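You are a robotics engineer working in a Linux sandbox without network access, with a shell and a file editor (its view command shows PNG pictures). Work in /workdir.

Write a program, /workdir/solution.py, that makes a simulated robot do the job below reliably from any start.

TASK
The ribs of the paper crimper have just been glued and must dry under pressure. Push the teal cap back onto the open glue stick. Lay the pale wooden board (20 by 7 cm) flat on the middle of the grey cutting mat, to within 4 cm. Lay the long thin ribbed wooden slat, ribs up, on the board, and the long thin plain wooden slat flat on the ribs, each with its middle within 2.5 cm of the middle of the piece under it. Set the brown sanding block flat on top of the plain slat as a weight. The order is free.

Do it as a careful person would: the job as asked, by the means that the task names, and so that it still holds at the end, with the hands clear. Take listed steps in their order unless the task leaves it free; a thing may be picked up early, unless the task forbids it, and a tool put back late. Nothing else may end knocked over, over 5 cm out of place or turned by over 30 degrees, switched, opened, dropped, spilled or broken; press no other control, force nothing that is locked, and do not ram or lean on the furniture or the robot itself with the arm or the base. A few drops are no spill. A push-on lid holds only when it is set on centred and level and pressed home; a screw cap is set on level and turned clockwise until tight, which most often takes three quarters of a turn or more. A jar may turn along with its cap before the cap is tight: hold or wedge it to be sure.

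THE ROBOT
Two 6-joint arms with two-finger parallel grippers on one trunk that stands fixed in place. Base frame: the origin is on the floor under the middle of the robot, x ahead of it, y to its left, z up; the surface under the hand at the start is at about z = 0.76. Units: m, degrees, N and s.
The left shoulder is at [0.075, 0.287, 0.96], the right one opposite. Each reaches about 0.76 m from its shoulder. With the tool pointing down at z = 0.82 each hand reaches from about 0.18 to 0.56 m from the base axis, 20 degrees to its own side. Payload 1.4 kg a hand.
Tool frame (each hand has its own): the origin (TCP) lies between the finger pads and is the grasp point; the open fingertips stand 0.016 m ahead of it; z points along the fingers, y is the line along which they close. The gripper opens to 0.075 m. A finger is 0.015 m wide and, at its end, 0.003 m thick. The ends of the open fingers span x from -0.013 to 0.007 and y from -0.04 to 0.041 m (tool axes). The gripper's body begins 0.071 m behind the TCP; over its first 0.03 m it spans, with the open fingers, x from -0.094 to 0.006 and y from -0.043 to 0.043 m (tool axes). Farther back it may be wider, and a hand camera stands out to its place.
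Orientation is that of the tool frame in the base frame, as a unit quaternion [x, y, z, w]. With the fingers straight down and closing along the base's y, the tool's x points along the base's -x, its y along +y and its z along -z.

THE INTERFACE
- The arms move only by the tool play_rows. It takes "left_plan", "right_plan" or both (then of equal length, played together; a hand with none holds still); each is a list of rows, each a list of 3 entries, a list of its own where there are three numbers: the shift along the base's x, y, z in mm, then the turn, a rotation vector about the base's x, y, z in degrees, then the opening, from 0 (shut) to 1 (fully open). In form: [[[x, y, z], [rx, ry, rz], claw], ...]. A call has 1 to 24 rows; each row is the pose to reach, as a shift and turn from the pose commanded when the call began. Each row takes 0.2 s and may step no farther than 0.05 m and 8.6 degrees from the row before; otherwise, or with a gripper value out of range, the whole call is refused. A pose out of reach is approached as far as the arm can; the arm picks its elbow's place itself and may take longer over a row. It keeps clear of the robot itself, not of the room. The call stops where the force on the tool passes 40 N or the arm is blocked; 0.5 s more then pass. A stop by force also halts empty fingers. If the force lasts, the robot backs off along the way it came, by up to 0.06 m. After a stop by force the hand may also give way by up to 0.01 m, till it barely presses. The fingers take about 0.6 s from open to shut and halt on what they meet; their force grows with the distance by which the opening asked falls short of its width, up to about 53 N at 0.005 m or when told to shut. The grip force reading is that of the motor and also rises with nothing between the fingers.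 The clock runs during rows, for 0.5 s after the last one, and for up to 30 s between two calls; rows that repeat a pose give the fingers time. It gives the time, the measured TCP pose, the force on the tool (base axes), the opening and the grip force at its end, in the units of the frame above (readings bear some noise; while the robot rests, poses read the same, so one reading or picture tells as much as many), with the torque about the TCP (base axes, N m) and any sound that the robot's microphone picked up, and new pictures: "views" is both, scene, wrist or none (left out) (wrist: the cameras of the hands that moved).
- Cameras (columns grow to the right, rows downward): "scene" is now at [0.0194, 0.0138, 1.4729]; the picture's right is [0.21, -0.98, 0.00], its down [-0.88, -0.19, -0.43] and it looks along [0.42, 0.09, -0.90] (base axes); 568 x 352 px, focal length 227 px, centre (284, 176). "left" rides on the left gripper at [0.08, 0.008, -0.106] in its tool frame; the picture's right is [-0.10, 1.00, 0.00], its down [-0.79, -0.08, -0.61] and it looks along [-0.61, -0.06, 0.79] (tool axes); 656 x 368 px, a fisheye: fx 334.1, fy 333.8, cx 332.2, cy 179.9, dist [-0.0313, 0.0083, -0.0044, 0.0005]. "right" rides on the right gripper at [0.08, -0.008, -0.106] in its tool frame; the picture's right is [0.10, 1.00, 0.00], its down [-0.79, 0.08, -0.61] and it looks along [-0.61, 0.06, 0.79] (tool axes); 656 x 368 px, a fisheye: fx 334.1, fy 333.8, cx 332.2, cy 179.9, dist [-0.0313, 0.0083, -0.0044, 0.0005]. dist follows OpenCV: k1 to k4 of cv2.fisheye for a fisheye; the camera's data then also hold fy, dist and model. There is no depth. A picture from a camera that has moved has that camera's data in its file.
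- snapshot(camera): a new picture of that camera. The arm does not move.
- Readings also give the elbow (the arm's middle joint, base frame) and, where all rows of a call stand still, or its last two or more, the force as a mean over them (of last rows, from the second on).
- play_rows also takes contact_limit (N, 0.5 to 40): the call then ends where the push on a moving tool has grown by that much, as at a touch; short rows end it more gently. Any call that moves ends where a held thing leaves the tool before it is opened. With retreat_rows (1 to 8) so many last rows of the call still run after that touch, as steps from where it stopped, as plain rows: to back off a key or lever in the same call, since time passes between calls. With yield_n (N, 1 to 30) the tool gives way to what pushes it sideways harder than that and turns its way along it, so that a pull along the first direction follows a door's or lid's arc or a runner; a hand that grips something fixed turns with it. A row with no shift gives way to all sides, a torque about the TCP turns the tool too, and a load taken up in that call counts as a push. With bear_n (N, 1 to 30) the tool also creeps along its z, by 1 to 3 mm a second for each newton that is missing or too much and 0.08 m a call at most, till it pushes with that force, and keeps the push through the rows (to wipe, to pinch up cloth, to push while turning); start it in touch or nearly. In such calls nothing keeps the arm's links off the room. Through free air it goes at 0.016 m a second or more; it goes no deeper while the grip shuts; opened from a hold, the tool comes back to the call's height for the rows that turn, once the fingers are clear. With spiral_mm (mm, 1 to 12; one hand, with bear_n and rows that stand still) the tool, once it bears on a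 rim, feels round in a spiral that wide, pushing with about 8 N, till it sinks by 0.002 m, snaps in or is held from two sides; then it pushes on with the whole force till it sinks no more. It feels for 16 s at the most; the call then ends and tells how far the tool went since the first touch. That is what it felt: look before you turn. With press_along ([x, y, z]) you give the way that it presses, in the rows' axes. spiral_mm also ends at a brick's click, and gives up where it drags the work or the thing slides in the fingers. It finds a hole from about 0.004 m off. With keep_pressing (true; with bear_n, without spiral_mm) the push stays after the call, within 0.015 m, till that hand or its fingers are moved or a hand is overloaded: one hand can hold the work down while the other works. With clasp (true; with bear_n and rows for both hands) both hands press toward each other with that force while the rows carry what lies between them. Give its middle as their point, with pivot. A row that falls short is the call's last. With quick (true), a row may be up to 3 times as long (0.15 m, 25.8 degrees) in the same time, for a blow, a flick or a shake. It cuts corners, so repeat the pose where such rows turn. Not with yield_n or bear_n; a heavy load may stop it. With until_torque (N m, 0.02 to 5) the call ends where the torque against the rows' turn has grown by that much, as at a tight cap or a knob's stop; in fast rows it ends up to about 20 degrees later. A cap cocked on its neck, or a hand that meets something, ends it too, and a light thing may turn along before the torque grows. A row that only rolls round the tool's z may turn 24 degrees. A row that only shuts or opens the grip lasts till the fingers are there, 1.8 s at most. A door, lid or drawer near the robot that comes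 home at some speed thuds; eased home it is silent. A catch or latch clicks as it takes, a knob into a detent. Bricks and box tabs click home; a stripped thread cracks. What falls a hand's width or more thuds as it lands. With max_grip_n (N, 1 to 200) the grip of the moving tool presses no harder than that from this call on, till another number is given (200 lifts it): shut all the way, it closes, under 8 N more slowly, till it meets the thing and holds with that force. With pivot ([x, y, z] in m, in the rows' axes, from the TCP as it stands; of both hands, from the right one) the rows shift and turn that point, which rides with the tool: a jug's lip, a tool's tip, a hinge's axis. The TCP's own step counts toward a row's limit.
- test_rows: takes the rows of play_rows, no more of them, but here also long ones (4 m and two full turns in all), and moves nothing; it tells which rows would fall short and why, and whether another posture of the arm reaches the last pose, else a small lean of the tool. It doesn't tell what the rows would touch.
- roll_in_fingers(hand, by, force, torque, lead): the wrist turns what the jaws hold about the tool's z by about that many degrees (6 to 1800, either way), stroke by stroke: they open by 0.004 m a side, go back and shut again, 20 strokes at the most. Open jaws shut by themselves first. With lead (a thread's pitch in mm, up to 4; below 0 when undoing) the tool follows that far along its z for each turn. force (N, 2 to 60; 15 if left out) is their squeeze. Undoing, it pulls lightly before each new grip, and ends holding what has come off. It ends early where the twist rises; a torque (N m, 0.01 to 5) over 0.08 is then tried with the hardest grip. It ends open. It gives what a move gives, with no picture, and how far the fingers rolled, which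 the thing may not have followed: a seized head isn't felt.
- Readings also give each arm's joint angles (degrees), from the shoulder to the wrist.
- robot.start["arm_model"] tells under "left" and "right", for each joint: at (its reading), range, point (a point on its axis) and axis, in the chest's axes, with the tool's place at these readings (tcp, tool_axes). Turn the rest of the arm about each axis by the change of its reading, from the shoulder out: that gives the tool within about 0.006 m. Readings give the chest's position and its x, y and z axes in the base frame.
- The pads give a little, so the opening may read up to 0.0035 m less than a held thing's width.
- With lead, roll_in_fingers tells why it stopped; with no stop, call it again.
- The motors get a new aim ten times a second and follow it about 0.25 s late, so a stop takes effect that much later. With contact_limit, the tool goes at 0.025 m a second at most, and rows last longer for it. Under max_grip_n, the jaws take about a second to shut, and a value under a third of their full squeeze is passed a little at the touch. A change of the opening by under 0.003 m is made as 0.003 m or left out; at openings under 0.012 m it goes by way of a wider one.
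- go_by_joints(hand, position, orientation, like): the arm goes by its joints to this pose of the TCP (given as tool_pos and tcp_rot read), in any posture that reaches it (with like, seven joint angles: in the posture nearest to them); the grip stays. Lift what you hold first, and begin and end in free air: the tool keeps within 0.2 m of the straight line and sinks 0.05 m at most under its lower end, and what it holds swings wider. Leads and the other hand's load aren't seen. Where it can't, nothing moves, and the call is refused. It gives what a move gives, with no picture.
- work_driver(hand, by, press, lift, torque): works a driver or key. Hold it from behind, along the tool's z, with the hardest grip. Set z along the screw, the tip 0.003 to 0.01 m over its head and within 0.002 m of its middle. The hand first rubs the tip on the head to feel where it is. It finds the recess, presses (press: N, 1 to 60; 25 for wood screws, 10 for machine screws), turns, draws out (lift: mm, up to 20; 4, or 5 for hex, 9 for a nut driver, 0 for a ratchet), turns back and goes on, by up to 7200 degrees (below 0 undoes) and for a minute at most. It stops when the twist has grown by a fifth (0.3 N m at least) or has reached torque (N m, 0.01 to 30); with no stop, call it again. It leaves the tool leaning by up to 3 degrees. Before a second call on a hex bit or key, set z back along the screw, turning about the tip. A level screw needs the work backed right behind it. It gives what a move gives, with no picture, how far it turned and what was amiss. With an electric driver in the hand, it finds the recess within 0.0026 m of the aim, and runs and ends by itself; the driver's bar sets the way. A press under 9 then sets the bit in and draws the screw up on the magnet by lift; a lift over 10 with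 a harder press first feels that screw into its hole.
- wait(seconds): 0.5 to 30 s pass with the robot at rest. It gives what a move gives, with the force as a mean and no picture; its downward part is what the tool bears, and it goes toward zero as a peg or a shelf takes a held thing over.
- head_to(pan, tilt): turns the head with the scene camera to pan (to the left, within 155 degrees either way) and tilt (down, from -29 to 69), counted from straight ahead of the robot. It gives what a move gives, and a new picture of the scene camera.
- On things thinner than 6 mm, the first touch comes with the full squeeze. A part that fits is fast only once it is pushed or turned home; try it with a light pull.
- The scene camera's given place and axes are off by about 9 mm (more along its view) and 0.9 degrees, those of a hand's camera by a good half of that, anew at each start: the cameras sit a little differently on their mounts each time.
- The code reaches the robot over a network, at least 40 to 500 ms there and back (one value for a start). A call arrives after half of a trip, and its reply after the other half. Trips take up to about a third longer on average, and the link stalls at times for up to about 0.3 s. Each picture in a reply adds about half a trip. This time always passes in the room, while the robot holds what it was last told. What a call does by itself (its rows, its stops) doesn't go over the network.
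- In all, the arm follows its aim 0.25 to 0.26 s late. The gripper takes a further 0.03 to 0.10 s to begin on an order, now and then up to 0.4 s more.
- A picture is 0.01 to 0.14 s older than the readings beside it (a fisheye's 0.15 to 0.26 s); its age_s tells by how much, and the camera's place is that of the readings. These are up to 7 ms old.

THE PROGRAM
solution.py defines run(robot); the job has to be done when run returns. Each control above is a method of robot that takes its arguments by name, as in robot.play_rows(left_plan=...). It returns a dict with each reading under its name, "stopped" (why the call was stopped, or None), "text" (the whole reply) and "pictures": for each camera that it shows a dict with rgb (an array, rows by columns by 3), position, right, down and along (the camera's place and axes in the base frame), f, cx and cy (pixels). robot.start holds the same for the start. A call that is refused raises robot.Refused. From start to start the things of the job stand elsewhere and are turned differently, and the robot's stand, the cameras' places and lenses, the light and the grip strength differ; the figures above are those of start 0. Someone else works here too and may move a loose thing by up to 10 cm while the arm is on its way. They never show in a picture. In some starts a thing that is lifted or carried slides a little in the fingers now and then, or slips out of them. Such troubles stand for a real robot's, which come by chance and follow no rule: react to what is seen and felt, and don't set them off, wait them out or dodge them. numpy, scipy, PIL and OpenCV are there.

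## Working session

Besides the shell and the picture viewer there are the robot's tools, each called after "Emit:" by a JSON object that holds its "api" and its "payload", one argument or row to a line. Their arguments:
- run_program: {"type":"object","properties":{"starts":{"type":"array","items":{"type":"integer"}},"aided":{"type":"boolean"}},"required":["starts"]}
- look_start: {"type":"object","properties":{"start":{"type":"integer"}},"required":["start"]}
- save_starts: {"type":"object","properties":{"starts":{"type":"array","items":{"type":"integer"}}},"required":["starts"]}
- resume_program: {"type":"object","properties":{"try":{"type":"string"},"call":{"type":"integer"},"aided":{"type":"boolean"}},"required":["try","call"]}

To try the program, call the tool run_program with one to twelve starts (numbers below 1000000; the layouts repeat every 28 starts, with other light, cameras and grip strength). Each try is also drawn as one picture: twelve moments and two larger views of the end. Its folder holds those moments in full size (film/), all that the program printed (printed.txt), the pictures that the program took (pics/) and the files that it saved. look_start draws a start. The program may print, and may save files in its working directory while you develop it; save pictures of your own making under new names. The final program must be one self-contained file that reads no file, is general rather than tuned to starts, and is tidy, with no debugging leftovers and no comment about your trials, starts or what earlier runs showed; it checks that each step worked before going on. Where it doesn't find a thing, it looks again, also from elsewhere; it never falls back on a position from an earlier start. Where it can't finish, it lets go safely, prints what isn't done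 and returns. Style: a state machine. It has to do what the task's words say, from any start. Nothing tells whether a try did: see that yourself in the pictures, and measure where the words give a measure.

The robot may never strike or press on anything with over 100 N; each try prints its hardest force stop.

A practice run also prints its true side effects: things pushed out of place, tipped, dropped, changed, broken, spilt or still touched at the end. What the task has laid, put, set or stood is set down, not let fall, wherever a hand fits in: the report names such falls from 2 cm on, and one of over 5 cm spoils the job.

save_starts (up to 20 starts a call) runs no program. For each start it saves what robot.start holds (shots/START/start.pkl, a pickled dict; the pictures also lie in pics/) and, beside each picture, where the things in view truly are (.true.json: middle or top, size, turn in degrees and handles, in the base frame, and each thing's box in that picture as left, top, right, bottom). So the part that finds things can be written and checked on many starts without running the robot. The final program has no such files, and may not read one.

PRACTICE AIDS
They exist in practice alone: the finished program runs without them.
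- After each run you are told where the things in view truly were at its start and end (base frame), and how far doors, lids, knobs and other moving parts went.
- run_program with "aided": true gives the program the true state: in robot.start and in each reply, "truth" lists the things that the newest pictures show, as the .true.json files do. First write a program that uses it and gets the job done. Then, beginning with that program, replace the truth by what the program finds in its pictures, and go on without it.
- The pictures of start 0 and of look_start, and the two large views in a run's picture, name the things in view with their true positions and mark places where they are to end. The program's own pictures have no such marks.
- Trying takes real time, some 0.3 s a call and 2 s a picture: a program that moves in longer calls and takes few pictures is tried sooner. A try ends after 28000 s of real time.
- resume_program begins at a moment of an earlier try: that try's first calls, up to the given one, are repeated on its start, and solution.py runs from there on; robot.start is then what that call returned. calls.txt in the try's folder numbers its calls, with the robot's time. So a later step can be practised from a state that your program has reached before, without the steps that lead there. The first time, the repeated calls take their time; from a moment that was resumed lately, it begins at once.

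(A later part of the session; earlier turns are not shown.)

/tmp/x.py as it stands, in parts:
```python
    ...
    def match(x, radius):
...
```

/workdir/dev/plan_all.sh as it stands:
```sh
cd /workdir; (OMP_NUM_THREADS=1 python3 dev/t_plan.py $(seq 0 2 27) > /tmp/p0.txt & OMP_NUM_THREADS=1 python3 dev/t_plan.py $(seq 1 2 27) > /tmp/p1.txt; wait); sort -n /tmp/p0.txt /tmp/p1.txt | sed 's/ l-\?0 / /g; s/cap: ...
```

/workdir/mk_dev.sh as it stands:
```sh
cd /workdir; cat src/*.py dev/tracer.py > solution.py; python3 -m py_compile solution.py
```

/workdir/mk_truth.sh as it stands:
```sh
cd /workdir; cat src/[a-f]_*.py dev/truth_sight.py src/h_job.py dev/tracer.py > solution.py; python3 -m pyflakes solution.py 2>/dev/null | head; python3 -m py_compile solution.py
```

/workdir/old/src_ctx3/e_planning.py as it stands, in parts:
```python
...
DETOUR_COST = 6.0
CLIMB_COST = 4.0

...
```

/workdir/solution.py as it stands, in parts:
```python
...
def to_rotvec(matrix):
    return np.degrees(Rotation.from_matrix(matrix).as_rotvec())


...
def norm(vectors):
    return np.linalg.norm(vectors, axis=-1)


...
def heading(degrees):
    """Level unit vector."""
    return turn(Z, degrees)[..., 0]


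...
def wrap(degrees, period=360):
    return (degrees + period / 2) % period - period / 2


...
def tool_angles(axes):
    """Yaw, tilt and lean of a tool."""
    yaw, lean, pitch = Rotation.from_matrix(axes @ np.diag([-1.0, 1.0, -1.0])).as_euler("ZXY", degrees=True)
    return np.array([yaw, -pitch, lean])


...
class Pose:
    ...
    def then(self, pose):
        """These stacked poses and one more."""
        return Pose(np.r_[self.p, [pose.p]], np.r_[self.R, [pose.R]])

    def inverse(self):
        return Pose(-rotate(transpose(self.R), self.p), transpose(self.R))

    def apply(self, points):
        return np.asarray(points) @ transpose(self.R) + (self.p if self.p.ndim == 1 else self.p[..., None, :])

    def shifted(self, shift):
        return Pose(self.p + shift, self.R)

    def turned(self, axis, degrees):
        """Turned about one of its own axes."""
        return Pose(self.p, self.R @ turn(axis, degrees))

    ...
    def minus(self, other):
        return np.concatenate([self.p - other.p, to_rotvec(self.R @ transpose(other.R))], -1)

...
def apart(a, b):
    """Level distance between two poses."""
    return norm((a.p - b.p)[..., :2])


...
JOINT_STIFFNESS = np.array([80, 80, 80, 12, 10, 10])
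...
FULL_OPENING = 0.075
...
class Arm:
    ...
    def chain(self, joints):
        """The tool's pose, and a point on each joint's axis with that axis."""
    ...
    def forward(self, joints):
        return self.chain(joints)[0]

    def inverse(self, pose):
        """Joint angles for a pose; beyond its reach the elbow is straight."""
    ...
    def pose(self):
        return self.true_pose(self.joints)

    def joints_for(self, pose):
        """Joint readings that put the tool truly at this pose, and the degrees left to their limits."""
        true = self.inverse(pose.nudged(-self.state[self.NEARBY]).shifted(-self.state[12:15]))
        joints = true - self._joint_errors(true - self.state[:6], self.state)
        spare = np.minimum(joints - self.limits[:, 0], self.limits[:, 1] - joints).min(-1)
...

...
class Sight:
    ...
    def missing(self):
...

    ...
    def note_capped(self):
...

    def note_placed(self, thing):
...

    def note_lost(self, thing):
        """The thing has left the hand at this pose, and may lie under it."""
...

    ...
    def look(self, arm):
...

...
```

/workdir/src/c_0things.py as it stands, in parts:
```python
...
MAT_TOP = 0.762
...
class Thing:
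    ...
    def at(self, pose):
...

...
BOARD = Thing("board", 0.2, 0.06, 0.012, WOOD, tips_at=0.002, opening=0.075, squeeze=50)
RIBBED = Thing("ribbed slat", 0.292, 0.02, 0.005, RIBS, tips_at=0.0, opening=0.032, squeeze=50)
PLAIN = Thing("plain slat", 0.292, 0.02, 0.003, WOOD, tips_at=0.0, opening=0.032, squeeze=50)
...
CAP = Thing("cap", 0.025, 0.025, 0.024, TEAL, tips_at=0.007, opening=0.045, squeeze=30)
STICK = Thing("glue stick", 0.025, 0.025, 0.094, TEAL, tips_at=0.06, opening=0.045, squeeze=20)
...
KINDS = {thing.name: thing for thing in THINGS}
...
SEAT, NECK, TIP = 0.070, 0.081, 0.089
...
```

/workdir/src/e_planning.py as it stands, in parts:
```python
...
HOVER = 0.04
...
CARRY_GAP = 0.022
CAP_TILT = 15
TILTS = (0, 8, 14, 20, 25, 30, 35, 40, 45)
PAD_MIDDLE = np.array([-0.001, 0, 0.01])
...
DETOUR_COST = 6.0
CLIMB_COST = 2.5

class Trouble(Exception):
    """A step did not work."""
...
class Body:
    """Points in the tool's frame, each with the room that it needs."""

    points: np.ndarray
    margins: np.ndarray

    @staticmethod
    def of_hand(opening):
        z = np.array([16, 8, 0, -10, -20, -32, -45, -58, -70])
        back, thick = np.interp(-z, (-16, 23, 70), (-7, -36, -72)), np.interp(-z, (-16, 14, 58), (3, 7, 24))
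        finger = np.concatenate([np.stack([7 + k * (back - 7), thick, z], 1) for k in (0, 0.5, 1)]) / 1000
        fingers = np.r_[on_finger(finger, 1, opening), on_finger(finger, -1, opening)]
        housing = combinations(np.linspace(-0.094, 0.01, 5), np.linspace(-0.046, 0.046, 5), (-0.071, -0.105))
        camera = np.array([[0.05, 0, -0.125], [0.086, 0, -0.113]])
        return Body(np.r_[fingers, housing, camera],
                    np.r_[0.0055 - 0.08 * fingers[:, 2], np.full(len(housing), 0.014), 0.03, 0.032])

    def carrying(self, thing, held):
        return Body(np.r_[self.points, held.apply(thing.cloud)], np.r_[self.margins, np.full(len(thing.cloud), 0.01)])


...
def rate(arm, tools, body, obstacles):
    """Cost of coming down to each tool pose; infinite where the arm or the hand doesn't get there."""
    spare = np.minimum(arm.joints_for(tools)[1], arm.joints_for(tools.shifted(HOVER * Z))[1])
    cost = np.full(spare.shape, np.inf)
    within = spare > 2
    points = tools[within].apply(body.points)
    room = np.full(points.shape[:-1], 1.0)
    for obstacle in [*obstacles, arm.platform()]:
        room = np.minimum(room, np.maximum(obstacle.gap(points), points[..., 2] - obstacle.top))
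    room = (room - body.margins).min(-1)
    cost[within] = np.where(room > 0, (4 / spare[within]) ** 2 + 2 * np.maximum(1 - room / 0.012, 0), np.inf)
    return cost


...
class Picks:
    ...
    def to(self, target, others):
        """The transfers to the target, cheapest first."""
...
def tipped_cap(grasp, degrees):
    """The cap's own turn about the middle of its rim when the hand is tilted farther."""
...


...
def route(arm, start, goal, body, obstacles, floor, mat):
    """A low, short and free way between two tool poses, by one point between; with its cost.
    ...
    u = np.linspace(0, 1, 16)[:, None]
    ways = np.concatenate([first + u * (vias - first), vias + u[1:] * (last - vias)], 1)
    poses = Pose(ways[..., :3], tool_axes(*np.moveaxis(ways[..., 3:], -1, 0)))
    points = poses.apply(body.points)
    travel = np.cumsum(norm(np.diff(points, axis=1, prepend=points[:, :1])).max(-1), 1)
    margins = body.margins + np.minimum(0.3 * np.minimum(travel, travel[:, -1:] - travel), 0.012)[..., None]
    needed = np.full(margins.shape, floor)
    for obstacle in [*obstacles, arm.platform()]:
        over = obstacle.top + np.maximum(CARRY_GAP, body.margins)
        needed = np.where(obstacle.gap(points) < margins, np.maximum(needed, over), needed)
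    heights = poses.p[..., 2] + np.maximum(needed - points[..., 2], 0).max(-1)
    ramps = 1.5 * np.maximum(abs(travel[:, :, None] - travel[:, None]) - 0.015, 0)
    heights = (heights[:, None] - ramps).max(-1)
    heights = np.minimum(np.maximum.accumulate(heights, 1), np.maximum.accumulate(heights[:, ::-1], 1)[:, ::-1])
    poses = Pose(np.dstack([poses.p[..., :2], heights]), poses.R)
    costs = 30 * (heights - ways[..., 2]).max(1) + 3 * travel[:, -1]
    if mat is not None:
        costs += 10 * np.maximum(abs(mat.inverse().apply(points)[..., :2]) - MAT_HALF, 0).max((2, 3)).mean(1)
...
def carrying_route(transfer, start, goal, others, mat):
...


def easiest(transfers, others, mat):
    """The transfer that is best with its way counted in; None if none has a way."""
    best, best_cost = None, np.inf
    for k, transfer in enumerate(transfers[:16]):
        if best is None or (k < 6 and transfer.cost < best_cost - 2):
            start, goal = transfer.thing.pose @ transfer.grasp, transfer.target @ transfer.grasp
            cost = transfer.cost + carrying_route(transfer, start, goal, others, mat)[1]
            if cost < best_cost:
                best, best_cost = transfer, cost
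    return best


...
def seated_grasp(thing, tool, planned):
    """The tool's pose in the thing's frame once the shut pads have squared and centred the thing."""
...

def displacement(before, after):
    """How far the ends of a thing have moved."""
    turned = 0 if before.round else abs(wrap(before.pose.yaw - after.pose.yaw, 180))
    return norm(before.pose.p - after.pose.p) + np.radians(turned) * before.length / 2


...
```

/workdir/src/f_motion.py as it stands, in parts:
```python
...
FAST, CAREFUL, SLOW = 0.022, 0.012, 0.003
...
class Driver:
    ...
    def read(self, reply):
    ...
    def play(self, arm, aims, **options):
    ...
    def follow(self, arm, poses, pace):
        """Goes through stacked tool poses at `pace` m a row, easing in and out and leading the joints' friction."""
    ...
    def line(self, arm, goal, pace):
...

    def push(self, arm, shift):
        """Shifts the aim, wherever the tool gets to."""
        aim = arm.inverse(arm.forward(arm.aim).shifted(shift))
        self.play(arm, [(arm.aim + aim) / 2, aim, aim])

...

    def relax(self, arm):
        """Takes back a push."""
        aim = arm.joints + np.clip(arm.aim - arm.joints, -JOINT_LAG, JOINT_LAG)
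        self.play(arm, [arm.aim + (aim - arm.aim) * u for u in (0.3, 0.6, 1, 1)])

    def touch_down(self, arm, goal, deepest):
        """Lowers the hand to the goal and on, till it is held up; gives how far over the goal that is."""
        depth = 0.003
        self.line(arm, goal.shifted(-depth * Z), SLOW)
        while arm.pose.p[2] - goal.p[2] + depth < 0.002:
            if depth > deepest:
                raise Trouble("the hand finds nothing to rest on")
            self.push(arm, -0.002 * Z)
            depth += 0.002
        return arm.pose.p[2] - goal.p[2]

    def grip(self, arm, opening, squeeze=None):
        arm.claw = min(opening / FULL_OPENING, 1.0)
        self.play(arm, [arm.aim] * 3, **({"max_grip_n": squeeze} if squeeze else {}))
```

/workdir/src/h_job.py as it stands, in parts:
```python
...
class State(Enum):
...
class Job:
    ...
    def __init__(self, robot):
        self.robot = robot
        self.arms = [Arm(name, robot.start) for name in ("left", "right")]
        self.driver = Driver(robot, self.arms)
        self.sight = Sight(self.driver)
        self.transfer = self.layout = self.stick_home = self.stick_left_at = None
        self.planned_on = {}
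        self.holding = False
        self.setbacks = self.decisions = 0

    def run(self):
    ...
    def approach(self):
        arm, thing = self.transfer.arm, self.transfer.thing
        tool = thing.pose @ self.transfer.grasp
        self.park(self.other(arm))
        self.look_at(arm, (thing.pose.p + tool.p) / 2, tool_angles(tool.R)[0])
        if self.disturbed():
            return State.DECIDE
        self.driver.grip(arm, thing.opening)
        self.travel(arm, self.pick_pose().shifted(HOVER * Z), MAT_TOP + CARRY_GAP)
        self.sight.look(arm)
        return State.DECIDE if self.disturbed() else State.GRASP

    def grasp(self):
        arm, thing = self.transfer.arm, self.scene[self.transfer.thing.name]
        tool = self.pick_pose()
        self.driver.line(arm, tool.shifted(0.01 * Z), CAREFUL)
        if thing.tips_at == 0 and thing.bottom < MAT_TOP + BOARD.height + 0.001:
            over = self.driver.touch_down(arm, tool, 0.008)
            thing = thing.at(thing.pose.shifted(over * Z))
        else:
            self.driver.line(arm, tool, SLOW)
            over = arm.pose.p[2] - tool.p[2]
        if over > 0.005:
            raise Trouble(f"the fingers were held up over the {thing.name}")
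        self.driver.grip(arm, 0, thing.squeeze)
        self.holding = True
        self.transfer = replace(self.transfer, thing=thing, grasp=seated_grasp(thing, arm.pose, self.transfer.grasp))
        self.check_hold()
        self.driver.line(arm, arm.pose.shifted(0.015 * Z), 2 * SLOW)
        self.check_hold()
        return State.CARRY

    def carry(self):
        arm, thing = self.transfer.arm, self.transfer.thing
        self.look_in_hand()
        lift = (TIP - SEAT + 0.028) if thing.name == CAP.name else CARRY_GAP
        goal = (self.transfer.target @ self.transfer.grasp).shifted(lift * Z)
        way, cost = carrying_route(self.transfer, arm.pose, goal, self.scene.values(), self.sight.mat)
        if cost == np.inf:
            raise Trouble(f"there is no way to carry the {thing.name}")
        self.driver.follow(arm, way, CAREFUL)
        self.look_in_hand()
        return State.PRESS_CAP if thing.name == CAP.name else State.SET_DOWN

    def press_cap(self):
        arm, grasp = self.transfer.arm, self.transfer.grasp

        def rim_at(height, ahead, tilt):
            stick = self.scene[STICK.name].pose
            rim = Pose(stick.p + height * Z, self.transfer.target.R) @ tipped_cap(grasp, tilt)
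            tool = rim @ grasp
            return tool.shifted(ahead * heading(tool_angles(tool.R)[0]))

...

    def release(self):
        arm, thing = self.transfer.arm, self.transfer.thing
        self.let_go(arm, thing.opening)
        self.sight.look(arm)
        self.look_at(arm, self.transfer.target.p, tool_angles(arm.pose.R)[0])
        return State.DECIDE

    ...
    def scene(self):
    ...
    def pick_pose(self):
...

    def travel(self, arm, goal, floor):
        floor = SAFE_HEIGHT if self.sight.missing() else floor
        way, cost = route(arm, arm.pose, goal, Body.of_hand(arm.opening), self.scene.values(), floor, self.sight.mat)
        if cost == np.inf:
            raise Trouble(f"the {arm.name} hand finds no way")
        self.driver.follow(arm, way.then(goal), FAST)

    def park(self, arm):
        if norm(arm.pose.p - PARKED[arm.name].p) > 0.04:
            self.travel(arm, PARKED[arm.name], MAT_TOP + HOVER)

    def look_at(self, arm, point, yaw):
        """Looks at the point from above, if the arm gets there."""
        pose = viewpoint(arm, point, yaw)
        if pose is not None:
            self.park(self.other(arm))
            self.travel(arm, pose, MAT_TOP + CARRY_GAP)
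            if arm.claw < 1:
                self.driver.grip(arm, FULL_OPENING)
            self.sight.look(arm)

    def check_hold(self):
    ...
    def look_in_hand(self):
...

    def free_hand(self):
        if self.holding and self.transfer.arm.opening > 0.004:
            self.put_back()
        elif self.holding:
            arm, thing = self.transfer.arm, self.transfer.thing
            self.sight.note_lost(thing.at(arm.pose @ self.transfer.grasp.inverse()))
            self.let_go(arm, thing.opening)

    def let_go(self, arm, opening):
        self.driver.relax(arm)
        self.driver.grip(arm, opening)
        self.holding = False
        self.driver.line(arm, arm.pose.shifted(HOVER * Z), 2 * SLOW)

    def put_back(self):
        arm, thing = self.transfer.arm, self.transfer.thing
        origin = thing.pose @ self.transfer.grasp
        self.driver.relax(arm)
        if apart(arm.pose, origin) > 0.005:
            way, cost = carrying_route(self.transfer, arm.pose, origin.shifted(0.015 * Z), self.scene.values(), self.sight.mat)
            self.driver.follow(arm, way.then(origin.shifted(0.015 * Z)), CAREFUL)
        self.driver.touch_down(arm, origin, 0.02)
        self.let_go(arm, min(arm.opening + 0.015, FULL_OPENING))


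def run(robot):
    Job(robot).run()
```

```bash
cd /workdir && cat > dev/s_touch.py <<'E'
import sys,re,numpy as np
np.set_printoptions(precision=1,suppress=True,linewidth=200)
R=[]
for r in sys.argv[1:]:
    cur=''
    for l in open(r+'/out.txt'):
        if l.startswith('=='): cur=l[3:50]
        m=re.match(r'\s+touch \[(.*?)\] aim depth (\S+) F \[(.*?)\]',l)
        if m:
            v=np.array(m[1].split()+[m[2]]+m[3].split(),float); R.append(v)
            if abs(v[1])>1.8 or abs(v[0])>2.5 or abs(v[2])>2.5: print(r[5:],cur,v)
R=np.array(R); print(len(R)); print(np.percentile(R,[0,10,50,90,100],axis=0))
E
python3 dev/s_touch.py runs/017* runs/018*
```

```text
017_start3 ribbed slat right tilt 20 lean 0 off -34 cost 0 [  1.6  -2.5  -0.6 -10.7   2.    0.2   2.2]
018_start29 cap left tilt 14 lean 0 off -3 cost 0.1 [ 0.33  [  1.1   0.2  -2.6 -11.    0.4  -0.2   3.4]
018_start29 board right tilt 20 lean 0 off -37 cost 1.0 [ 0 [ -2.    2.2  -0.5 -10.6  -7.3  -3.9   1.6]
018_start29 ribbed slat right tilt 40 lean 0 off -81 cost 2 [ 3.  -3.   3.7 -7.1 -0.9 -0.1  1.3]
018_start29 plain slat left tilt 20 lean 0 off 40 cost 1.0  [  2.1   0.1  -2.9 -13.    6.1  -3.4   2.9]
018_start32 cap left tilt 20 lean 0 off -2 cost 0.3 [ 0.327 [  2.7   0.1  -0.1 -10.5   1.6   0.    2.3]
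018_start32 plain slat left tilt 14 lean 0 off -18 cost 0.2 [-0.1  2.6 -1.6 -9.4 -1.   1.5  8.5]
018_start35 ribbed slat right tilt 40 lean 0 off -52 cost 2 [ 2.6 -4.1  6.2 -5.4 -1.2  0.8  2.1]
018_start35 ribbed slat right tilt 35 lean 0 off -80 cost 2 [  0.6  -2.   -0.4 -10.9  -4.1   0.7   2.6]
018_start36 cap left tilt 20 lean 0 off -4 cost 0.3 [ 0.355 [  3.2  -0.9  -0.7 -10.6   1.6  -1.    3.4]
018_start36 glue stick right tilt 25 lean 0 off -1 cost 0.5 [  8.2   1.8  16.4 -11.    4.    1.8   7.5]
018_start36 glue stick right tilt 25 lean 0 off -1 cost 0.5 [  7.2   1.2  17.3 -10.6   2.8   1.7   8.4]
018_start36 glue stick right tilt 25 lean 0 off -1 cost 2.7 [ -0.1   0.6  -2.9 -12.4   1.4   0.9   2. ]
018_start40 cap left tilt 14 lean 0 off -3 cost 0.1 [ 0.305 [  1.2  -0.7  -2.9 -11.2   1.2  -0.5   4. ]
018_start40 plain slat left tilt 14 lean 0 off -3 cost 0.2  [  1.1  -1.3  -2.8 -12.7  -0.9   0.9   2.5]
018_start40 sanding block left tilt 20 lean 0 off -4 cost 0 [ 3.3 -0.8  0.1 -5.7 -4.4  3.2  1. ]
018_start41 plain slat left tilt 8 lean 0 off 57 cost 0.9 [ [ -3.3   1.9   2.6 -10.6  -6.3   2.9   2.2]
102
[[ -3.3  -4.1  -2.9 -13.6  -8.6  -4.2   0.6]
 [ -1.5  -1.2  -1.5 -12.6  -4.4  -1.8   2. ]
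 [  0.2  -0.2  -0.5 -10.5  -0.5   0.1   3.2]
 [  2.    1.3   1.2  -7.3   3.2   2.5   5.6]
 [  8.2   2.6  17.3   0.5   8.2   6.1   8.5]]
```

```bash
cd /workdir && python3 - <<'E'
p='src/f_motion.py'; s=open(p).read()
a=s.index("    def push(self"); b=s.index("    def relax(self")
s=s[:a]+'''    def steer(self, arm, aim, pose):
        """Takes a new aim, corrected so as to keep the tool straight over the pose."""
        drift = arm.joints - arm.joints_for(pose.shifted((arm.pose.p[2] - pose.p[2]) * Z))[0]
        aim = aim - 0.6 * drift
        self.play(arm, [(arm.aim + aim) / 2, aim, aim])

    def lower(self, arm, pose, more):
        """Lowers the aim by some metres more, wherever the tool gets to."""
        self.steer(arm, arm.inverse(arm.forward(arm.aim).shifted(-more * Z)), pose)

    def press(self, arm, pose, more):
        """Presses straight down by some newtons more."""
        tool, points, axes = arm.chain(arm.joints)
        self.steer(arm, arm.aim + np.degrees(np.cross(axes, tool.p - points) @ (-more * Z) / JOINT_STIFFNESS), pose)

'''+s[b:]
a=s.index("    def touch_down(self"); b=s.index("    def grip(self")
s=s[:a]+'''    def touch_down(self, arm, goal, deepest):
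        """Lowers the hand to the goal and on, till it is held up; gives how far over the goal that is."""
        self.line(arm, goal.shifted(-0.003 * Z), SLOW)
        for depth in np.arange(0.003, deepest, 0.002):
            over = arm.pose.p[2] - goal.p[2]
            if over + depth > 0.002 and (over < 0.0015 or depth > 0.008):
                return over
            self.lower(arm, goal, 0.002)
        raise Trouble("the hand finds nothing to rest on")

'''+s[b:]
s=s.replace('''    def steer(self''','''    def reach(self, arm, goal, pace):
        """Goes along a line, and makes up for what the joints' friction leaves undone."""
        self.line(arm, goal, pace)
        for _ in range(3):
            if norm(arm.pose.p - goal.p) > 0.0018:
                aim = arm.aim + 0.8 * (arm.joints_for(goal)[0] - arm.joints)
                self.play(arm, [(arm.aim + aim) / 2, aim, aim])

    def steer(self''')
open(p,'w').write(s)

p='src/c_0things.py'; s=open(p).read()
s=s.replace("opening=0.032","opening=0.038")
open(p,'w').write(s)

p='src/e_planning.py'; s=open(p).read()
s=s.replace('''    """Points in the tool's frame, each with the room that it needs."""

    points: np.ndarray
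    margins: np.ndarray
''','''    """Points in the tool's frame, each with the room that it needs, and how far it sinks if a held thing slips."""

    points: np.ndarray
    margins: np.ndarray
    sags: np.ndarray = 0.0
''')
s=s.replace('''        return Body(np.r_[self.points, held.apply(thing.cloud)], np.r_[self.margins, np.full(len(thing.cloud), 0.01)])
''','''        cloud = held.apply(thing.cloud)
        return Body(np.r_[self.points, cloud], np.r_[self.margins, np.full(len(cloud), 0.01)],
                    np.r_[0 * self.margins, 0.5 * norm(cloud - PAD_MIDDLE)])
''')
s=s.replace('''        over = obstacle.top + np.maximum(CARRY_GAP, body.margins)
''','''        over = obstacle.top + np.maximum(CARRY_GAP, body.margins) + body.sags * (obstacle.name == STICK.name)
''')
s=s.replace("CLIMB_COST = 2.5","CLIMB_COST = 4.0")
s=s.replace('''def easiest(''','''def legs(start, way, thing):
    """The way in stretches after each of which the thing in the hand is worth another look."""
    steps = way.minus(Pose(np.r_[[start.p], way.p[:-1]], np.r_[[start.R], way.R[:-1]]))
    travel = np.cumsum(norm(steps[:, :3]) + np.radians(norm(steps[:, 3:])) * thing.length / 4)
    leg = (0.999 * travel / (travel[-1] + 1e-9) * np.ceil(travel[-1] / LEG_LENGTH)).astype(int)
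    return [way[leg == k] for k in np.unique(leg)]


def easiest(''')
s=s.replace("CAP_TILT = 15\n","LEG_LENGTH = 0.13\nCAP_TILT = 15\n")
s=s.replace('''def displacement(''','''def unswung(thing, grasp, first):
    """The grasp by which to lay a thing down; a flat one that has swung far in the fingers levels itself as it lands."""
    swing = to_rotvec(first.R.T @ grasp.R)[1]
    pads = Pose(PAD_MIDDLE, np.eye(3))
    return grasp if thing.round else grasp @ pads.turned(Y, np.clip(swing, -4, 4) - swing) @ pads.inverse()


def displacement(''')
open(p,'w').write(s)

p='src/h_job.py'; s=open(p).read()
a=s.index("    def grasp(self):"); b=s.index("    def release(self):")
s=s[:a]+'''    def grasp(self):
        arm, thing = self.transfer.arm, self.scene[self.transfer.thing.name]
        tool = self.pick_pose()
        self.driver.reach(arm, tool.shifted(0.01 * Z), CAREFUL)
        if thing.tips_at == 0 and thing.bottom < MAT_TOP + BOARD.height + 0.001:
            over = self.driver.touch_down(arm, tool, 0.012)
            thing = thing.at(thing.pose.shifted(over * Z))
        else:
            self.driver.reach(arm, tool, SLOW)
            over = arm.pose.p[2] - tool.p[2]
        if over > 0.004:
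            raise Trouble(f"the fingers were held up over the {thing.name}")
        self.driver.grip(arm, 0, thing.squeeze)
        self.first_grasp = seated_grasp(thing, arm.pose, self.transfer.grasp)
        self.transfer = replace(self.transfer, thing=thing, grasp=self.first_grasp)
        self.check_hold()
        self.driver.line(arm, arm.pose.shifted(0.015 * Z), 2 * SLOW)
        self.look_in_hand()
        return State.CARRY

    def carry(self):
        arm, thing, grasp = self.transfer.arm, self.transfer.thing, self.transfer.grasp
        lift = (TIP - SEAT + 0.028) if thing.name == CAP.name else CARRY_GAP
        for leg in legs(arm.pose, self.way_to(self.laying(self.transfer.target).shifted(lift * Z)), thing):
            if displacement(thing.at(grasp.inverse()), thing.at(self.transfer.grasp.inverse())) > 0.008:
                return State.CARRY
            self.driver.follow(arm, leg, CAREFUL)
            self.look_in_hand()
        return State.PRESS_CAP if thing.name == CAP.name else State.SET_DOWN

    def press_cap(self):
        arm = self.transfer.arm
        for height in (TIP + 0.022, TIP + 0.009):
            self.driver.reach(arm, self.cap_at(height, 0, CAP_TILT), SLOW)
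            self.look_in_hand()
        self.driver.heard = ""
        self.driver.reach(arm, self.cap_at(NECK + 0.005, 0, CAP_TILT), SLOW)
        for step in ((NECK - 0.002, -0.003, CAP_TILT), (NECK - 0.005, -0.001, CAP_TILT / 2), (SEAT + 0.004, 0, 0)):
            goal = self.cap_at(*step)
            self.driver.line(arm, goal, SLOW)
            if arm.pose.p[2] - goal.p[2] > 0.007 and "snap" not in self.driver.heard:
                raise Trouble("the cap does not go over the glue stick's neck")
        self.driver.touch_down(arm, self.cap_at(SEAT + 0.002, 0, 0), 0.014)
        for _ in range(11):
            if "snap" in self.driver.heard:
                self.sight.note_capped()
                return State.RELEASE
            self.driver.press(arm, goal, 2.5)
        raise Trouble("the cap did not snap home")

    def set_down(self):
        arm, thing, target = self.transfer.arm, self.transfer.thing, self.transfer.target
        self.driver.line(arm, self.laying(target).shifted(0.01 * Z), 2 * SLOW)
        self.look_in_hand()
        if self.driver.touch_down(arm, self.laying(target), 0.03) > 0.025:
            raise Trouble(f"the {thing.name} was held up over its place")
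        self.sight.note_placed(thing.at(target))
        self.stick_left_at = self.scene[STICK.name].pose.p
        return State.RELEASE

'''+s[b:]
s=s.replace('''        self.holding = False
        self.setbacks''','''        self.setbacks''')
s=s.replace("self.transfer = self.layout =","self.transfer = self.first_grasp = self.layout =")
a=s.index("    def travel(self"); b=s.index("    def park(self")
s=s[:a]+'''    def laying(self, pose):
        """The tool's pose that lays the held thing there."""
        return pose @ unswung(self.transfer.thing, self.transfer.grasp, self.first_grasp)

    def cap_at(self, height, ahead, tilt):
        """The tool's pose that holds the cap's rim at this height on the glue stick."""
        rim = Pose(self.scene[STICK.name].pose.p + height * Z, self.transfer.target.R)
        tool = rim @ tipped_cap(self.transfer.grasp, tilt) @ self.transfer.grasp
        return tool.shifted(ahead * heading(tool_angles(tool.R)[0]))

    def way_to(self, goal):
        way, cost = carrying_route(self.transfer, self.transfer.arm.pose, goal, self.scene.values(), self.sight.mat)
        if cost == np.inf:
            raise Trouble(f"there is no way to carry the {self.transfer.thing.name}")
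        return way

    def travel(self, arm, goal):
        """Moves an empty hand; while things are missing, it keeps over them if it can."""
        floors = [max(MAT_TOP + KINDS[name].height + 0.015, 0) for name in self.sight.missing()]
        for floor in (max([MAT_TOP + CARRY_GAP] + floors), MAT_TOP + CARRY_GAP):
            way, cost = route(arm, arm.pose, goal, Body.of_hand(arm.opening), self.scene.values(), floor, self.sight.mat)
            if cost < np.inf:
                return self.driver.follow(arm, way.then(goal), FAST)
        raise Trouble(f"the {arm.name} hand finds no way")

'''.replace("max(MAT_TOP + KINDS[name].height + 0.015, 0)","MAT_TOP + KINDS[name].height + 0.015")+s[b:]
s=s.replace(".shifted(HOVER * Z), MAT_TOP + CARRY_GAP)",".shifted(HOVER * Z))").replace("PARKED[arm.name], MAT_TOP + HOVER)","PARKED[arm.name])").replace("self.travel(arm, pose, MAT_TOP + CARRY_GAP)","self.travel(arm, pose)")
a=s.index("    def free_hand(self"); b=s.index("def run(robot)")
s=s[:a]+'''    def free_hand(self):
        """Puts a held thing back where it was taken from, or opens a hand that has lost it."""
        if self.first_grasp is None:
            return
        arm, thing = self.transfer.arm, self.transfer.thing
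        self.driver.relax(arm)
        if arm.opening < 0.004:
            self.sight.note_lost(thing.at(arm.pose @ self.transfer.grasp.inverse()))
        else:
            origin = self.laying(thing.pose)
            if apart(arm.pose, origin) > 0.01:
                self.driver.follow(arm, self.way_to(origin.shifted(CARRY_GAP * Z)), CAREFUL)
            self.driver.touch_down(arm, origin, 0.03)
        self.let_go(arm, min(max(thing.opening, arm.opening + 0.015), FULL_OPENING))

    def let_go(self, arm, opening):
        self.driver.relax(arm)
        self.driver.grip(arm, opening)
        self.first_grasp = None
        self.driver.line(arm, arm.pose.shifted(HOVER * Z), 2 * SLOW)


'''+s[b:]
open(p,'w').write(s)
p='src/e_planning.py'; s=open(p).read()
s=s.replace('''    turned = 0 if before.round else abs(wrap(before.pose.yaw - after.pose.yaw, 180))
    return norm(before.pose.p - after.pose.p) + np.radians(turned) * before.length / 2
''','''    askew = 0 if before.round else norm(np.cross(before.pose.R[:, 0], after.pose.R[:, 0]))
    return norm(before.pose.p - after.pose.p) + askew * before.length / 2
''')
open(p,'w').write(s)
E
sh mk_dev.sh; python3 -m pyflakes solution.py 2>/dev/null; time sh dev/plan_all.sh
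```

```text
Still running in the background as job /tmp/bash_jobs.1000/20aa1cd1fbf2 (pid 5834).
```

```bash
cd /workdir && cat /tmp/bash_jobs.1000/20aa1cd1fbf2/stdout | tail -60; wc -l src/*.py
```

```text
0 [yaw -40 off 0 24s] | *park S:l t14 o-3 h22 | B:r t8 o-2 h25 | R:r t25 o-35 h42 | P:l t14 o-3 h52 | S:l t14 o-3 h42 47s
1 [yaw -80 off 14 24s] | B:r t20 o-37 h22 | R:r t40 o-81 h52 | P:l t30 o53 h52 | S:l t30 o-6 h42 39s
2 [yaw 0 off 0 21s] | B:r t20 o-4 h22 | R:r t20 o-4 h34 | P:r t14 o-18 h60 | S:l t20 o-4 h42 34s
3 [yaw 0 off 14 43s] | B:r t20 o-4 h22 | R:r t20 o-34 h34 | P:l t20 o-19 h39 | *stage S:l t14 l6 o-3 h22 | S:l t30 o-6 h79 65s
4 [yaw 20 off 14 17s] | B:r t25 o-21 h22 | R:r t20 o-19 h34 | P:l t20 o-19 h52 | S:l t25 o-25 h42 31s
5 [yaw -30 off 0 66s] | B:r t14 o-3 h22 | R:r t25 o-35 h42 | P:r t14 o26 h106 | S:l t25 o-5 h42 81s
6 [yaw -50 off 14 26s] | B:r t8 o46 h22 | R:r t14 o-18 h34 | P:r t14 o-3 h39 | S:r t25 o-5 h42 46s
7 [yaw 0 off 0 28s] | B:r t25 o-5 h22 | R:r t30 o-65 h34 | P:r t20 o-19 h39 | S:l t30 o-6 h42 42s
8 [yaw 10 off 0 63s] | *glue st:r t25 o-1 h22 | *park S:l t25 o-5 h22 | B:r t20 o-21 h22 | R:r t30 o-65 h139 | P:l t14 o-33 h54 | S:l t20 o-4 h42 86s
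9 [yaw -10 off 0 18s] | B:r t25 o-5 h22 | R:r t45 o-126 h34 | P:l t20 o10 h52 | S:l t25 o-5 h47 32s
10 [yaw -70 off 14 21s] | B:r t30 o-6 h22 | R:r t35 o-80 h52 | P:l t14 o-3 h52 | S:l t20 o-4 h42 35s
11 [yaw -10 off 26 28s] | B:r t8 o-2 h25 | R:r t35 o-80 h34 | P:l t14 o-18 h52 | S:l t20 o-4 h42 42s
12 [yaw -30 off 0 38s] | *park S:l t-0 l6 o-21 h22 | B:r t14 o-3 h22 | R:r t30 o-65 h34 | P:l t14 o-18 h39 | S:l t20 o-4 h42 59s
13 [yaw 30 off 0 67s] | *park S:l t14 o-3 h22 | B:r t14 o-3 h22 | R:r t35 o-80 h34 | P:l t-0 o14 h136 | S:l t14 o-3 h42 86s
14 [yaw 20 off 26 40s] | B:r t20 o-4 h22 | R:r t45 o-126 h34 | P:l t25 o-5 h52 | *stage S:l t14 l13 o-3 h22 | S:l t25 o-5 h42 56s
15 [yaw 0 off 0 56s] | B:r t20 o-21 h22 | R:r t40 o-111 h34 | P:l t25 o-49 h137 | S:l t20 o-4 h42 69s
16 [yaw -30 off 14 67s] | *glue st:l t30 o-1 h22 | B:r t14 o-3 h22 | R:r t35 o-80 h34 | P:r t14 o-18 h52 | S:l t25 o-5 h42 81s
17 [yaw -10 off 14 27s] | B:r t14 o-3 h22 | R:r t30 o-65 h34 | P:r t14 o-3 h39 | S:l t30 o-6 h49 40s
18 [yaw 0 off 0 30s] | *park S:l t14 o-3 h22 | B:r t14 o-3 h22 | R:r t20 o-19 h34 | P:r t14 o-18 h53 | S:l t20 o-4 h42 54s
19 [yaw 0 off 14 77s] | B:r t14 o-3 h22 | R:r t30 o-124 h52 | P:l t25 o24 h136 | S:l t25 o15 h61 92s
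20 [yaw -50 off 0 23s] | B:l t20 o-4 h29 | R:r t14 o-3 h34 | P:l t14 o-18 h57 | S:l t25 o-5 h42 39s
21 [yaw 60 off 26 92s] | *park S:l t14 l-13 o-3 h71 | B:r t25 o-21 h22 | R:r t40 o-96 h34 | P:r t30 o-50 h142 | S:r t30 o-6 h42 111s
22 [yaw 20 off 0 21s] | B:r t14 o-3 h22 | R:r t40 o-81 h34 | P:l t20 o-4 h52 | S:l t20 o-4 h42 36s
23 [yaw 0 off 0 62s] | B:r t20 o-4 h22 | R:r t30 o-50 h34 | P:r t20 o40 h106 | S:l t20 o-4 h42 75s
24 [yaw 20 off 14 25s] | B:r t14 o29 h22 | R:r t14 o-18 h34 | P:l t14 o-3 h52 | S:l t8 o-2 h42 41s
25 [yaw -20 off 26 19s] | *glue st:r t14 o-0 h22 | B:r t30 o-38 h23 | R:r t25 o-64 h42 | P:r t20 o-49 h66 | S:l t35 o-27 h42 31s
26 [yaw 0 off 26 68s] | B:r t14 o13 h22 | R:r t35 o-51 h34 | P:l t14 o-18 h52 | S:l t45 o-28 h86 80s
27 [yaw 20 off 14 54s] | B:r t14 o-52 h22 | R:r t35 o-125 h34 | P:r t25 o24 h136 | S:l t25 o-5 h42 62s
  137 src/a_geometry.py
  208 src/b_camera.py
  115 src/c_0things.py
  109 src/c_mat.py
  186 src/d_arm.py
  375 src/e_planning.py
  101 src/f_motion.py
  179 src/g_0finding.py
  160 src/g_sight.py
  325 src/h_job.py
 1895 total
```

```bash
cd /workdir && cat src/h_job.py
```

```text
# ---------------------------------------------------------------- the job

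MOST_SETBACKS = 14
MOST_DECISIONS = 60


class State(Enum):
    SURVEY = auto()
    SEARCH = auto()
    DECIDE = auto()
    APPROACH = auto()
    GRASP = auto()
    CARRY = auto()
    PRESS_CAP = auto()
    SET_DOWN = auto()
    RELEASE = auto()
    RECOVER = auto()
    CONFIRM = auto()
    GIVE_UP = auto()
    DONE = auto()


class Job:
    """The state machine. Each state is the method of its name and gives the next state."""

    def __init__(self, robot):
        self.robot = robot
        self.arms = [Arm(name, robot.start) for name in ("left", "right")]
        self.driver = Driver(robot, self.arms)
        self.sight = Sight(self.driver)
        self.transfer = self.first_grasp = self.layout = self.stick_home = self.stick_left_at = None
        self.planned_on = {}
        self.setbacks = self.decisions = 0

    def run(self):
        state = State.SURVEY
        while state is not State.DONE:
            try:
                state = getattr(self, state.name.lower())()
            except (Trouble, self.robot.Refused) as trouble:
                print(f"{state.name}: {trouble}")
                self.setbacks += 1
                state = State.RECOVER if self.setbacks <= MOST_SETBACKS else State.GIVE_UP

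    # ---- states

    def survey(self):
        for arm in self.arms:
            self.park(arm)
        self.sight.survey()
        return State.SEARCH

    def search(self):
        """Looks with the hands till both arms are calibrated and all things are found."""
        last_seen = [self.scene[name].pose.p for name in self.sight.missing() if name in self.scene]
        for point in last_seen + lookouts(self.sight.mat):
            arm = self.arms[int(point[1] < self.sight.mat.p[1])]
            if self.sight.missing() or not arm.calibrated:
                self.look_at(arm, point, bearing(point - arm.base))
        if self.sight.missing():
            raise Trouble("not found: " + ", ".join(self.sight.missing()))
        if not all(arm.calibrated for arm in self.arms):
            raise Trouble("a hand's camera does not make out the mat")
        return State.DECIDE

    def decide(self):
        self.decisions += 1
        if self.decisions > MOST_DECISIONS:
            return State.GIVE_UP
        if self.sight.missing():
            return State.SURVEY
        self.watch_stick()
        if not self.left_to_do():
            return State.CONFIRM
        self.transfer = self.next_transfer()
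        self.planned_on = dict(self.scene)
        return State.APPROACH

    def approach(self):
        arm, thing = self.transfer.arm, self.transfer.thing
        tool = thing.pose @ self.transfer.grasp
        self.park(self.other(arm))
        self.look_at(arm, (thing.pose.p + tool.p) / 2, tool_angles(tool.R)[0])
        if self.disturbed():
            return State.DECIDE
        self.driver.grip(arm, thing.opening)
        self.travel(arm, self.pick_pose().shifted(HOVER * Z))
        self.sight.look(arm)
        return State.DECIDE if self.disturbed() else State.GRASP

    def grasp(self):
        arm, thing = self.transfer.arm, self.scene[self.transfer.thing.name]
        tool = self.pick_pose()
        self.driver.reach(arm, tool.shifted(0.01 * Z), CAREFUL)
        if thing.tips_at == 0 and thing.bottom < MAT_TOP + BOARD.height + 0.001:
            over = self.driver.touch_down(arm, tool, 0.012)
            thing = thing.at(thing.pose.shifted(over * Z))
        else:
            self.driver.reach(arm, tool, SLOW)
            over = arm.pose.p[2] - tool.p[2]
        if over > 0.004:
            raise Trouble(f"the fingers were held up over the {thing.name}")
        self.driver.grip(arm, 0, thing.squeeze)
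        self.first_grasp = seated_grasp(thing, arm.pose, self.transfer.grasp)
        self.transfer = replace(self.transfer, thing=thing, grasp=self.first_grasp)
        self.check_hold()
        self.driver.line(arm, arm.pose.shifted(0.015 * Z), 2 * SLOW)
        self.look_in_hand()
        return State.CARRY

    def carry(self):
        arm, thing, grasp = self.transfer.arm, self.transfer.thing, self.transfer.grasp
        lift = (TIP - SEAT + 0.028) if thing.name == CAP.name else CARRY_GAP
        for leg in legs(arm.pose, self.way_to(self.laying(self.transfer.target).shifted(lift * Z)), thing):
            if displacement(thing.at(grasp.inverse()), thing.at(self.transfer.grasp.inverse())) > 0.008:
                return State.CARRY
            self.driver.follow(arm, leg, CAREFUL)
            self.look_in_hand()
        return State.PRESS_CAP if thing.name == CAP.name else State.SET_DOWN

    def press_cap(self):
        arm = self.transfer.arm
        for height in (TIP + 0.022, TIP + 0.009):
            self.driver.reach(arm, self.cap_at(height, 0, CAP_TILT), SLOW)
            self.look_in_hand()
        self.driver.heard = ""
        self.driver.reach(arm, self.cap_at(NECK + 0.005, 0, CAP_TILT), SLOW)
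        for step in ((NECK - 0.002, -0.003, CAP_TILT), (NECK - 0.005, -0.001, CAP_TILT / 2), (SEAT + 0.004, 0, 0)):
            goal = self.cap_at(*step)
            self.driver.line(arm, goal, SLOW)
            if arm.pose.p[2] - goal.p[2] > 0.007 and "snap" not in self.driver.heard:
                raise Trouble("the cap does not go over the glue stick's neck")
        self.driver.touch_down(arm, self.cap_at(SEAT + 0.002, 0, 0), 0.014)
        for _ in range(11):
            if "snap" in self.driver.heard:
                self.sight.note_capped()
                return State.RELEASE
            self.driver.press(arm, goal, 2.5)
        raise Trouble("the cap did not snap home")

    def set_down(self):
        arm, thing, target = self.transfer.arm, self.transfer.thing, self.transfer.target
        self.driver.line(arm, self.laying(target).shifted(0.01 * Z), 2 * SLOW)
        self.look_in_hand()
        if self.driver.touch_down(arm, self.laying(target), 0.03) > 0.025:
            raise Trouble(f"the {thing.name} was held up over its place")
        self.sight.note_placed(thing.at(target))
        self.stick_left_at = self.scene[STICK.name].pose.p
        return State.RELEASE

    def release(self):
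        arm, thing = self.transfer.arm, self.transfer.thing
        self.let_go(arm, thing.opening)
        self.sight.look(arm)
        self.look_at(arm, self.transfer.target.p, tool_angles(arm.pose.R)[0])
        return State.DECIDE

    def recover(self):
        self.free_hand()
        self.layout = None
        return State.SURVEY

    def confirm(self):
        for arm in self.arms:
            self.park(arm)
        self.sight.survey()
        if self.sight.missing() or self.left_to_do():
            return State.SEARCH
        print("Done: the cap is on, and the board, both slats and the block are stacked on the mat.")
        return State.DONE

    def give_up(self):
        for step in (self.free_hand, *(partial(self.park, arm) for arm in self.arms)):
            with suppress(Trouble, self.robot.Refused):
                step()
        print("Not done: " + ("; ".join(self.left_to_do()) or "the last check"))
        return State.DONE

    # ---- deciding

    @property
    def scene(self):
        return self.sight.scene

    def left_to_do(self):
        steps = [f"the {thing.name} is not in its place" for thing in STACK[stacked(self.scene, self.sight.mat):]]
        if not self.sight.capped:
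            steps.insert(0, "the cap is not on the glue stick")
        if self.stick_home is not None and norm(self.scene[STICK.name].pose.p - self.stick_home) > 0.045:
            steps.append("the glue stick is not back in its place")
        return steps

    def watch_stick(self):
        """The glue stick belongs where it stood, or where someone else has put it."""
        place = self.scene[STICK.name].pose.p
        if self.stick_home is None or norm(place - self.stick_left_at) > 0.02:
            self.stick_home, self.layout = place, None
        self.stick_left_at = place

    def next_transfer(self):
        mat, things = self.sight.mat, list(self.scene.values())
        stick = self.scene[STICK.name]
        if not self.sight.capped:
            return self.chosen(CAP, capping_transfers(self.arms, self.scene[CAP.name], stick, things))
        level = stacked(self.scene, mat)
        if level == len(STACK):
            return self.chosen(STICK, homing_transfers(self.arms, stick, self.stick_home, things))
        if self.layout is None:
            self.layout = plan_layout(self.arms, mat, self.scene, level, self.stick_home)
        board, standing = self.layout
        if apart(standing.pose, stick.pose) > 0.008:
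            return self.chosen(STICK, Picks(self.arms, stick, things).to(standing.pose, things))
        if level and apart(board, self.scene[BOARD.name].pose) < 0.008:
            board = self.scene[BOARD.name].pose
        else:
            level = 0
        thing = self.scene[STACK[level].name]
        for later in (self.scene[later.name] for later in STACK[:level:-1]):
            if lane(board).gap_to(later) < 0 or (later.bottom > thing.bottom + 0.002 and later.gap_to(thing) < 0):
                return self.chosen(later, parking_transfers(self.arms, mat, later, things, board))
        target = board if level == 0 else place_on(self.scene, level)
        transfer = easiest(Picks(self.arms, thing, things).to(target, things), things, mat)
        return transfer or self.chosen(thing, parking_transfers(self.arms, mat, thing, things, board))

    def chosen(self, thing, transfers):
        transfer = easiest(transfers, self.scene.values(), self.sight.mat)
        if transfer is None:
            raise Trouble(f"there is no way to move the {thing.name}")
        return transfer

    def moved(self):
        """The things that are not where they were when the transfer was planned, as they lay then."""
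        return [thing for name, thing in self.planned_on.items()
                if name in self.sight.missing() or displacement(thing, self.scene[name]) > 0.012]

    def disturbed(self):
        if self.moved():
            self.layout = None
        return bool(self.moved())

    # ---- doing

    def pick_pose(self):
        return self.scene[self.transfer.thing.name].pose @ self.transfer.grasp

    def other(self, arm):
        return self.arms[arm is self.arms[0]]

    def laying(self, pose):
        """The tool's pose that lays the held thing there."""
        return pose @ unswung(self.transfer.thing, self.transfer.grasp, self.first_grasp)

    def cap_at(self, height, ahead, tilt):
        """The tool's pose that holds the cap's rim at this height on the glue stick."""
        rim = Pose(self.scene[STICK.name].pose.p + height * Z, self.transfer.target.R)
        tool = rim @ tipped_cap(self.transfer.grasp, tilt) @ self.transfer.grasp
        return tool.shifted(ahead * heading(tool_angles(tool.R)[0]))

    def way_to(self, goal):
        way, cost = carrying_route(self.transfer, self.transfer.arm.pose, goal, self.scene.values(), self.sight.mat)
        if cost == np.inf:
            raise Trouble(f"there is no way to carry the {self.transfer.thing.name}")
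        return way

    def travel(self, arm, goal):
        """Moves an empty hand; while things are missing, it keeps over them if it can."""
        floors = [MAT_TOP + KINDS[name].height + 0.015 for name in self.sight.missing()]
        for floor in (max([MAT_TOP + CARRY_GAP] + floors), MAT_TOP + CARRY_GAP):
            way, cost = route(arm, arm.pose, goal, Body.of_hand(arm.opening), self.scene.values(), floor, self.sight.mat)
            if cost < np.inf:
                return self.driver.follow(arm, way.then(goal), FAST)
        raise Trouble(f"the {arm.name} hand finds no way")

    def park(self, arm):
        if norm(arm.pose.p - PARKED[arm.name].p) > 0.04:
            self.travel(arm, PARKED[arm.name])

    def look_at(self, arm, point, yaw):
        """Looks at the point from above, if the arm gets there."""
        pose = viewpoint(arm, point, yaw)
        if pose is not None:
            self.park(self.other(arm))
            self.travel(arm, pose)
            if arm.claw < 1:
                self.driver.grip(arm, FULL_OPENING)
            self.sight.look(arm)

    def check_hold(self):
        thing, opening = self.transfer.thing, self.transfer.arm.opening
        if not -0.005 < opening - thing.width < 0.006:
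            raise Trouble(f"the {thing.name} is not held: the fingers are {1000 * opening:.0f} mm apart")

    def look_in_hand(self):
        self.check_hold()
        grasp = self.sight.look_in_hand(self.transfer.arm, self.transfer.thing, self.transfer.grasp)
        self.transfer = replace(self.transfer, grasp=grasp)
        placed = self.transfer.thing.at(self.transfer.target)
        for thing in self.moved():
            if thing.name != placed.name and min(placed.gap_to(thing), placed.gap_to(self.scene[thing.name])) < 0.01:
                raise Trouble(f"the {thing.name} has been moved")

    def free_hand(self):
        """Puts a held thing back where it was taken from, or opens a hand that has lost it."""
        if self.first_grasp is None:
            return
        arm, thing = self.transfer.arm, self.transfer.thing
        self.driver.relax(arm)
        if arm.opening < 0.004:
            self.sight.note_lost(thing.at(arm.pose @ self.transfer.grasp.inverse()))
        else:
            origin = self.laying(thing.pose)
            if apart(arm.pose, origin) > 0.01:
                self.driver.follow(arm, self.way_to(origin.shifted(CARRY_GAP * Z)), CAREFUL)
            self.driver.touch_down(arm, origin, 0.03)
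        self.let_go(arm, min(max(thing.opening, arm.opening + 0.015), FULL_OPENING))

    def let_go(self, arm, opening):
        self.driver.relax(arm)
        self.driver.grip(arm, opening)
        self.first_grasp = None
        self.driver.line(arm, arm.pose.shifted(HOVER * Z), 2 * SLOW)


def run(robot):
    Job(robot).run()
```

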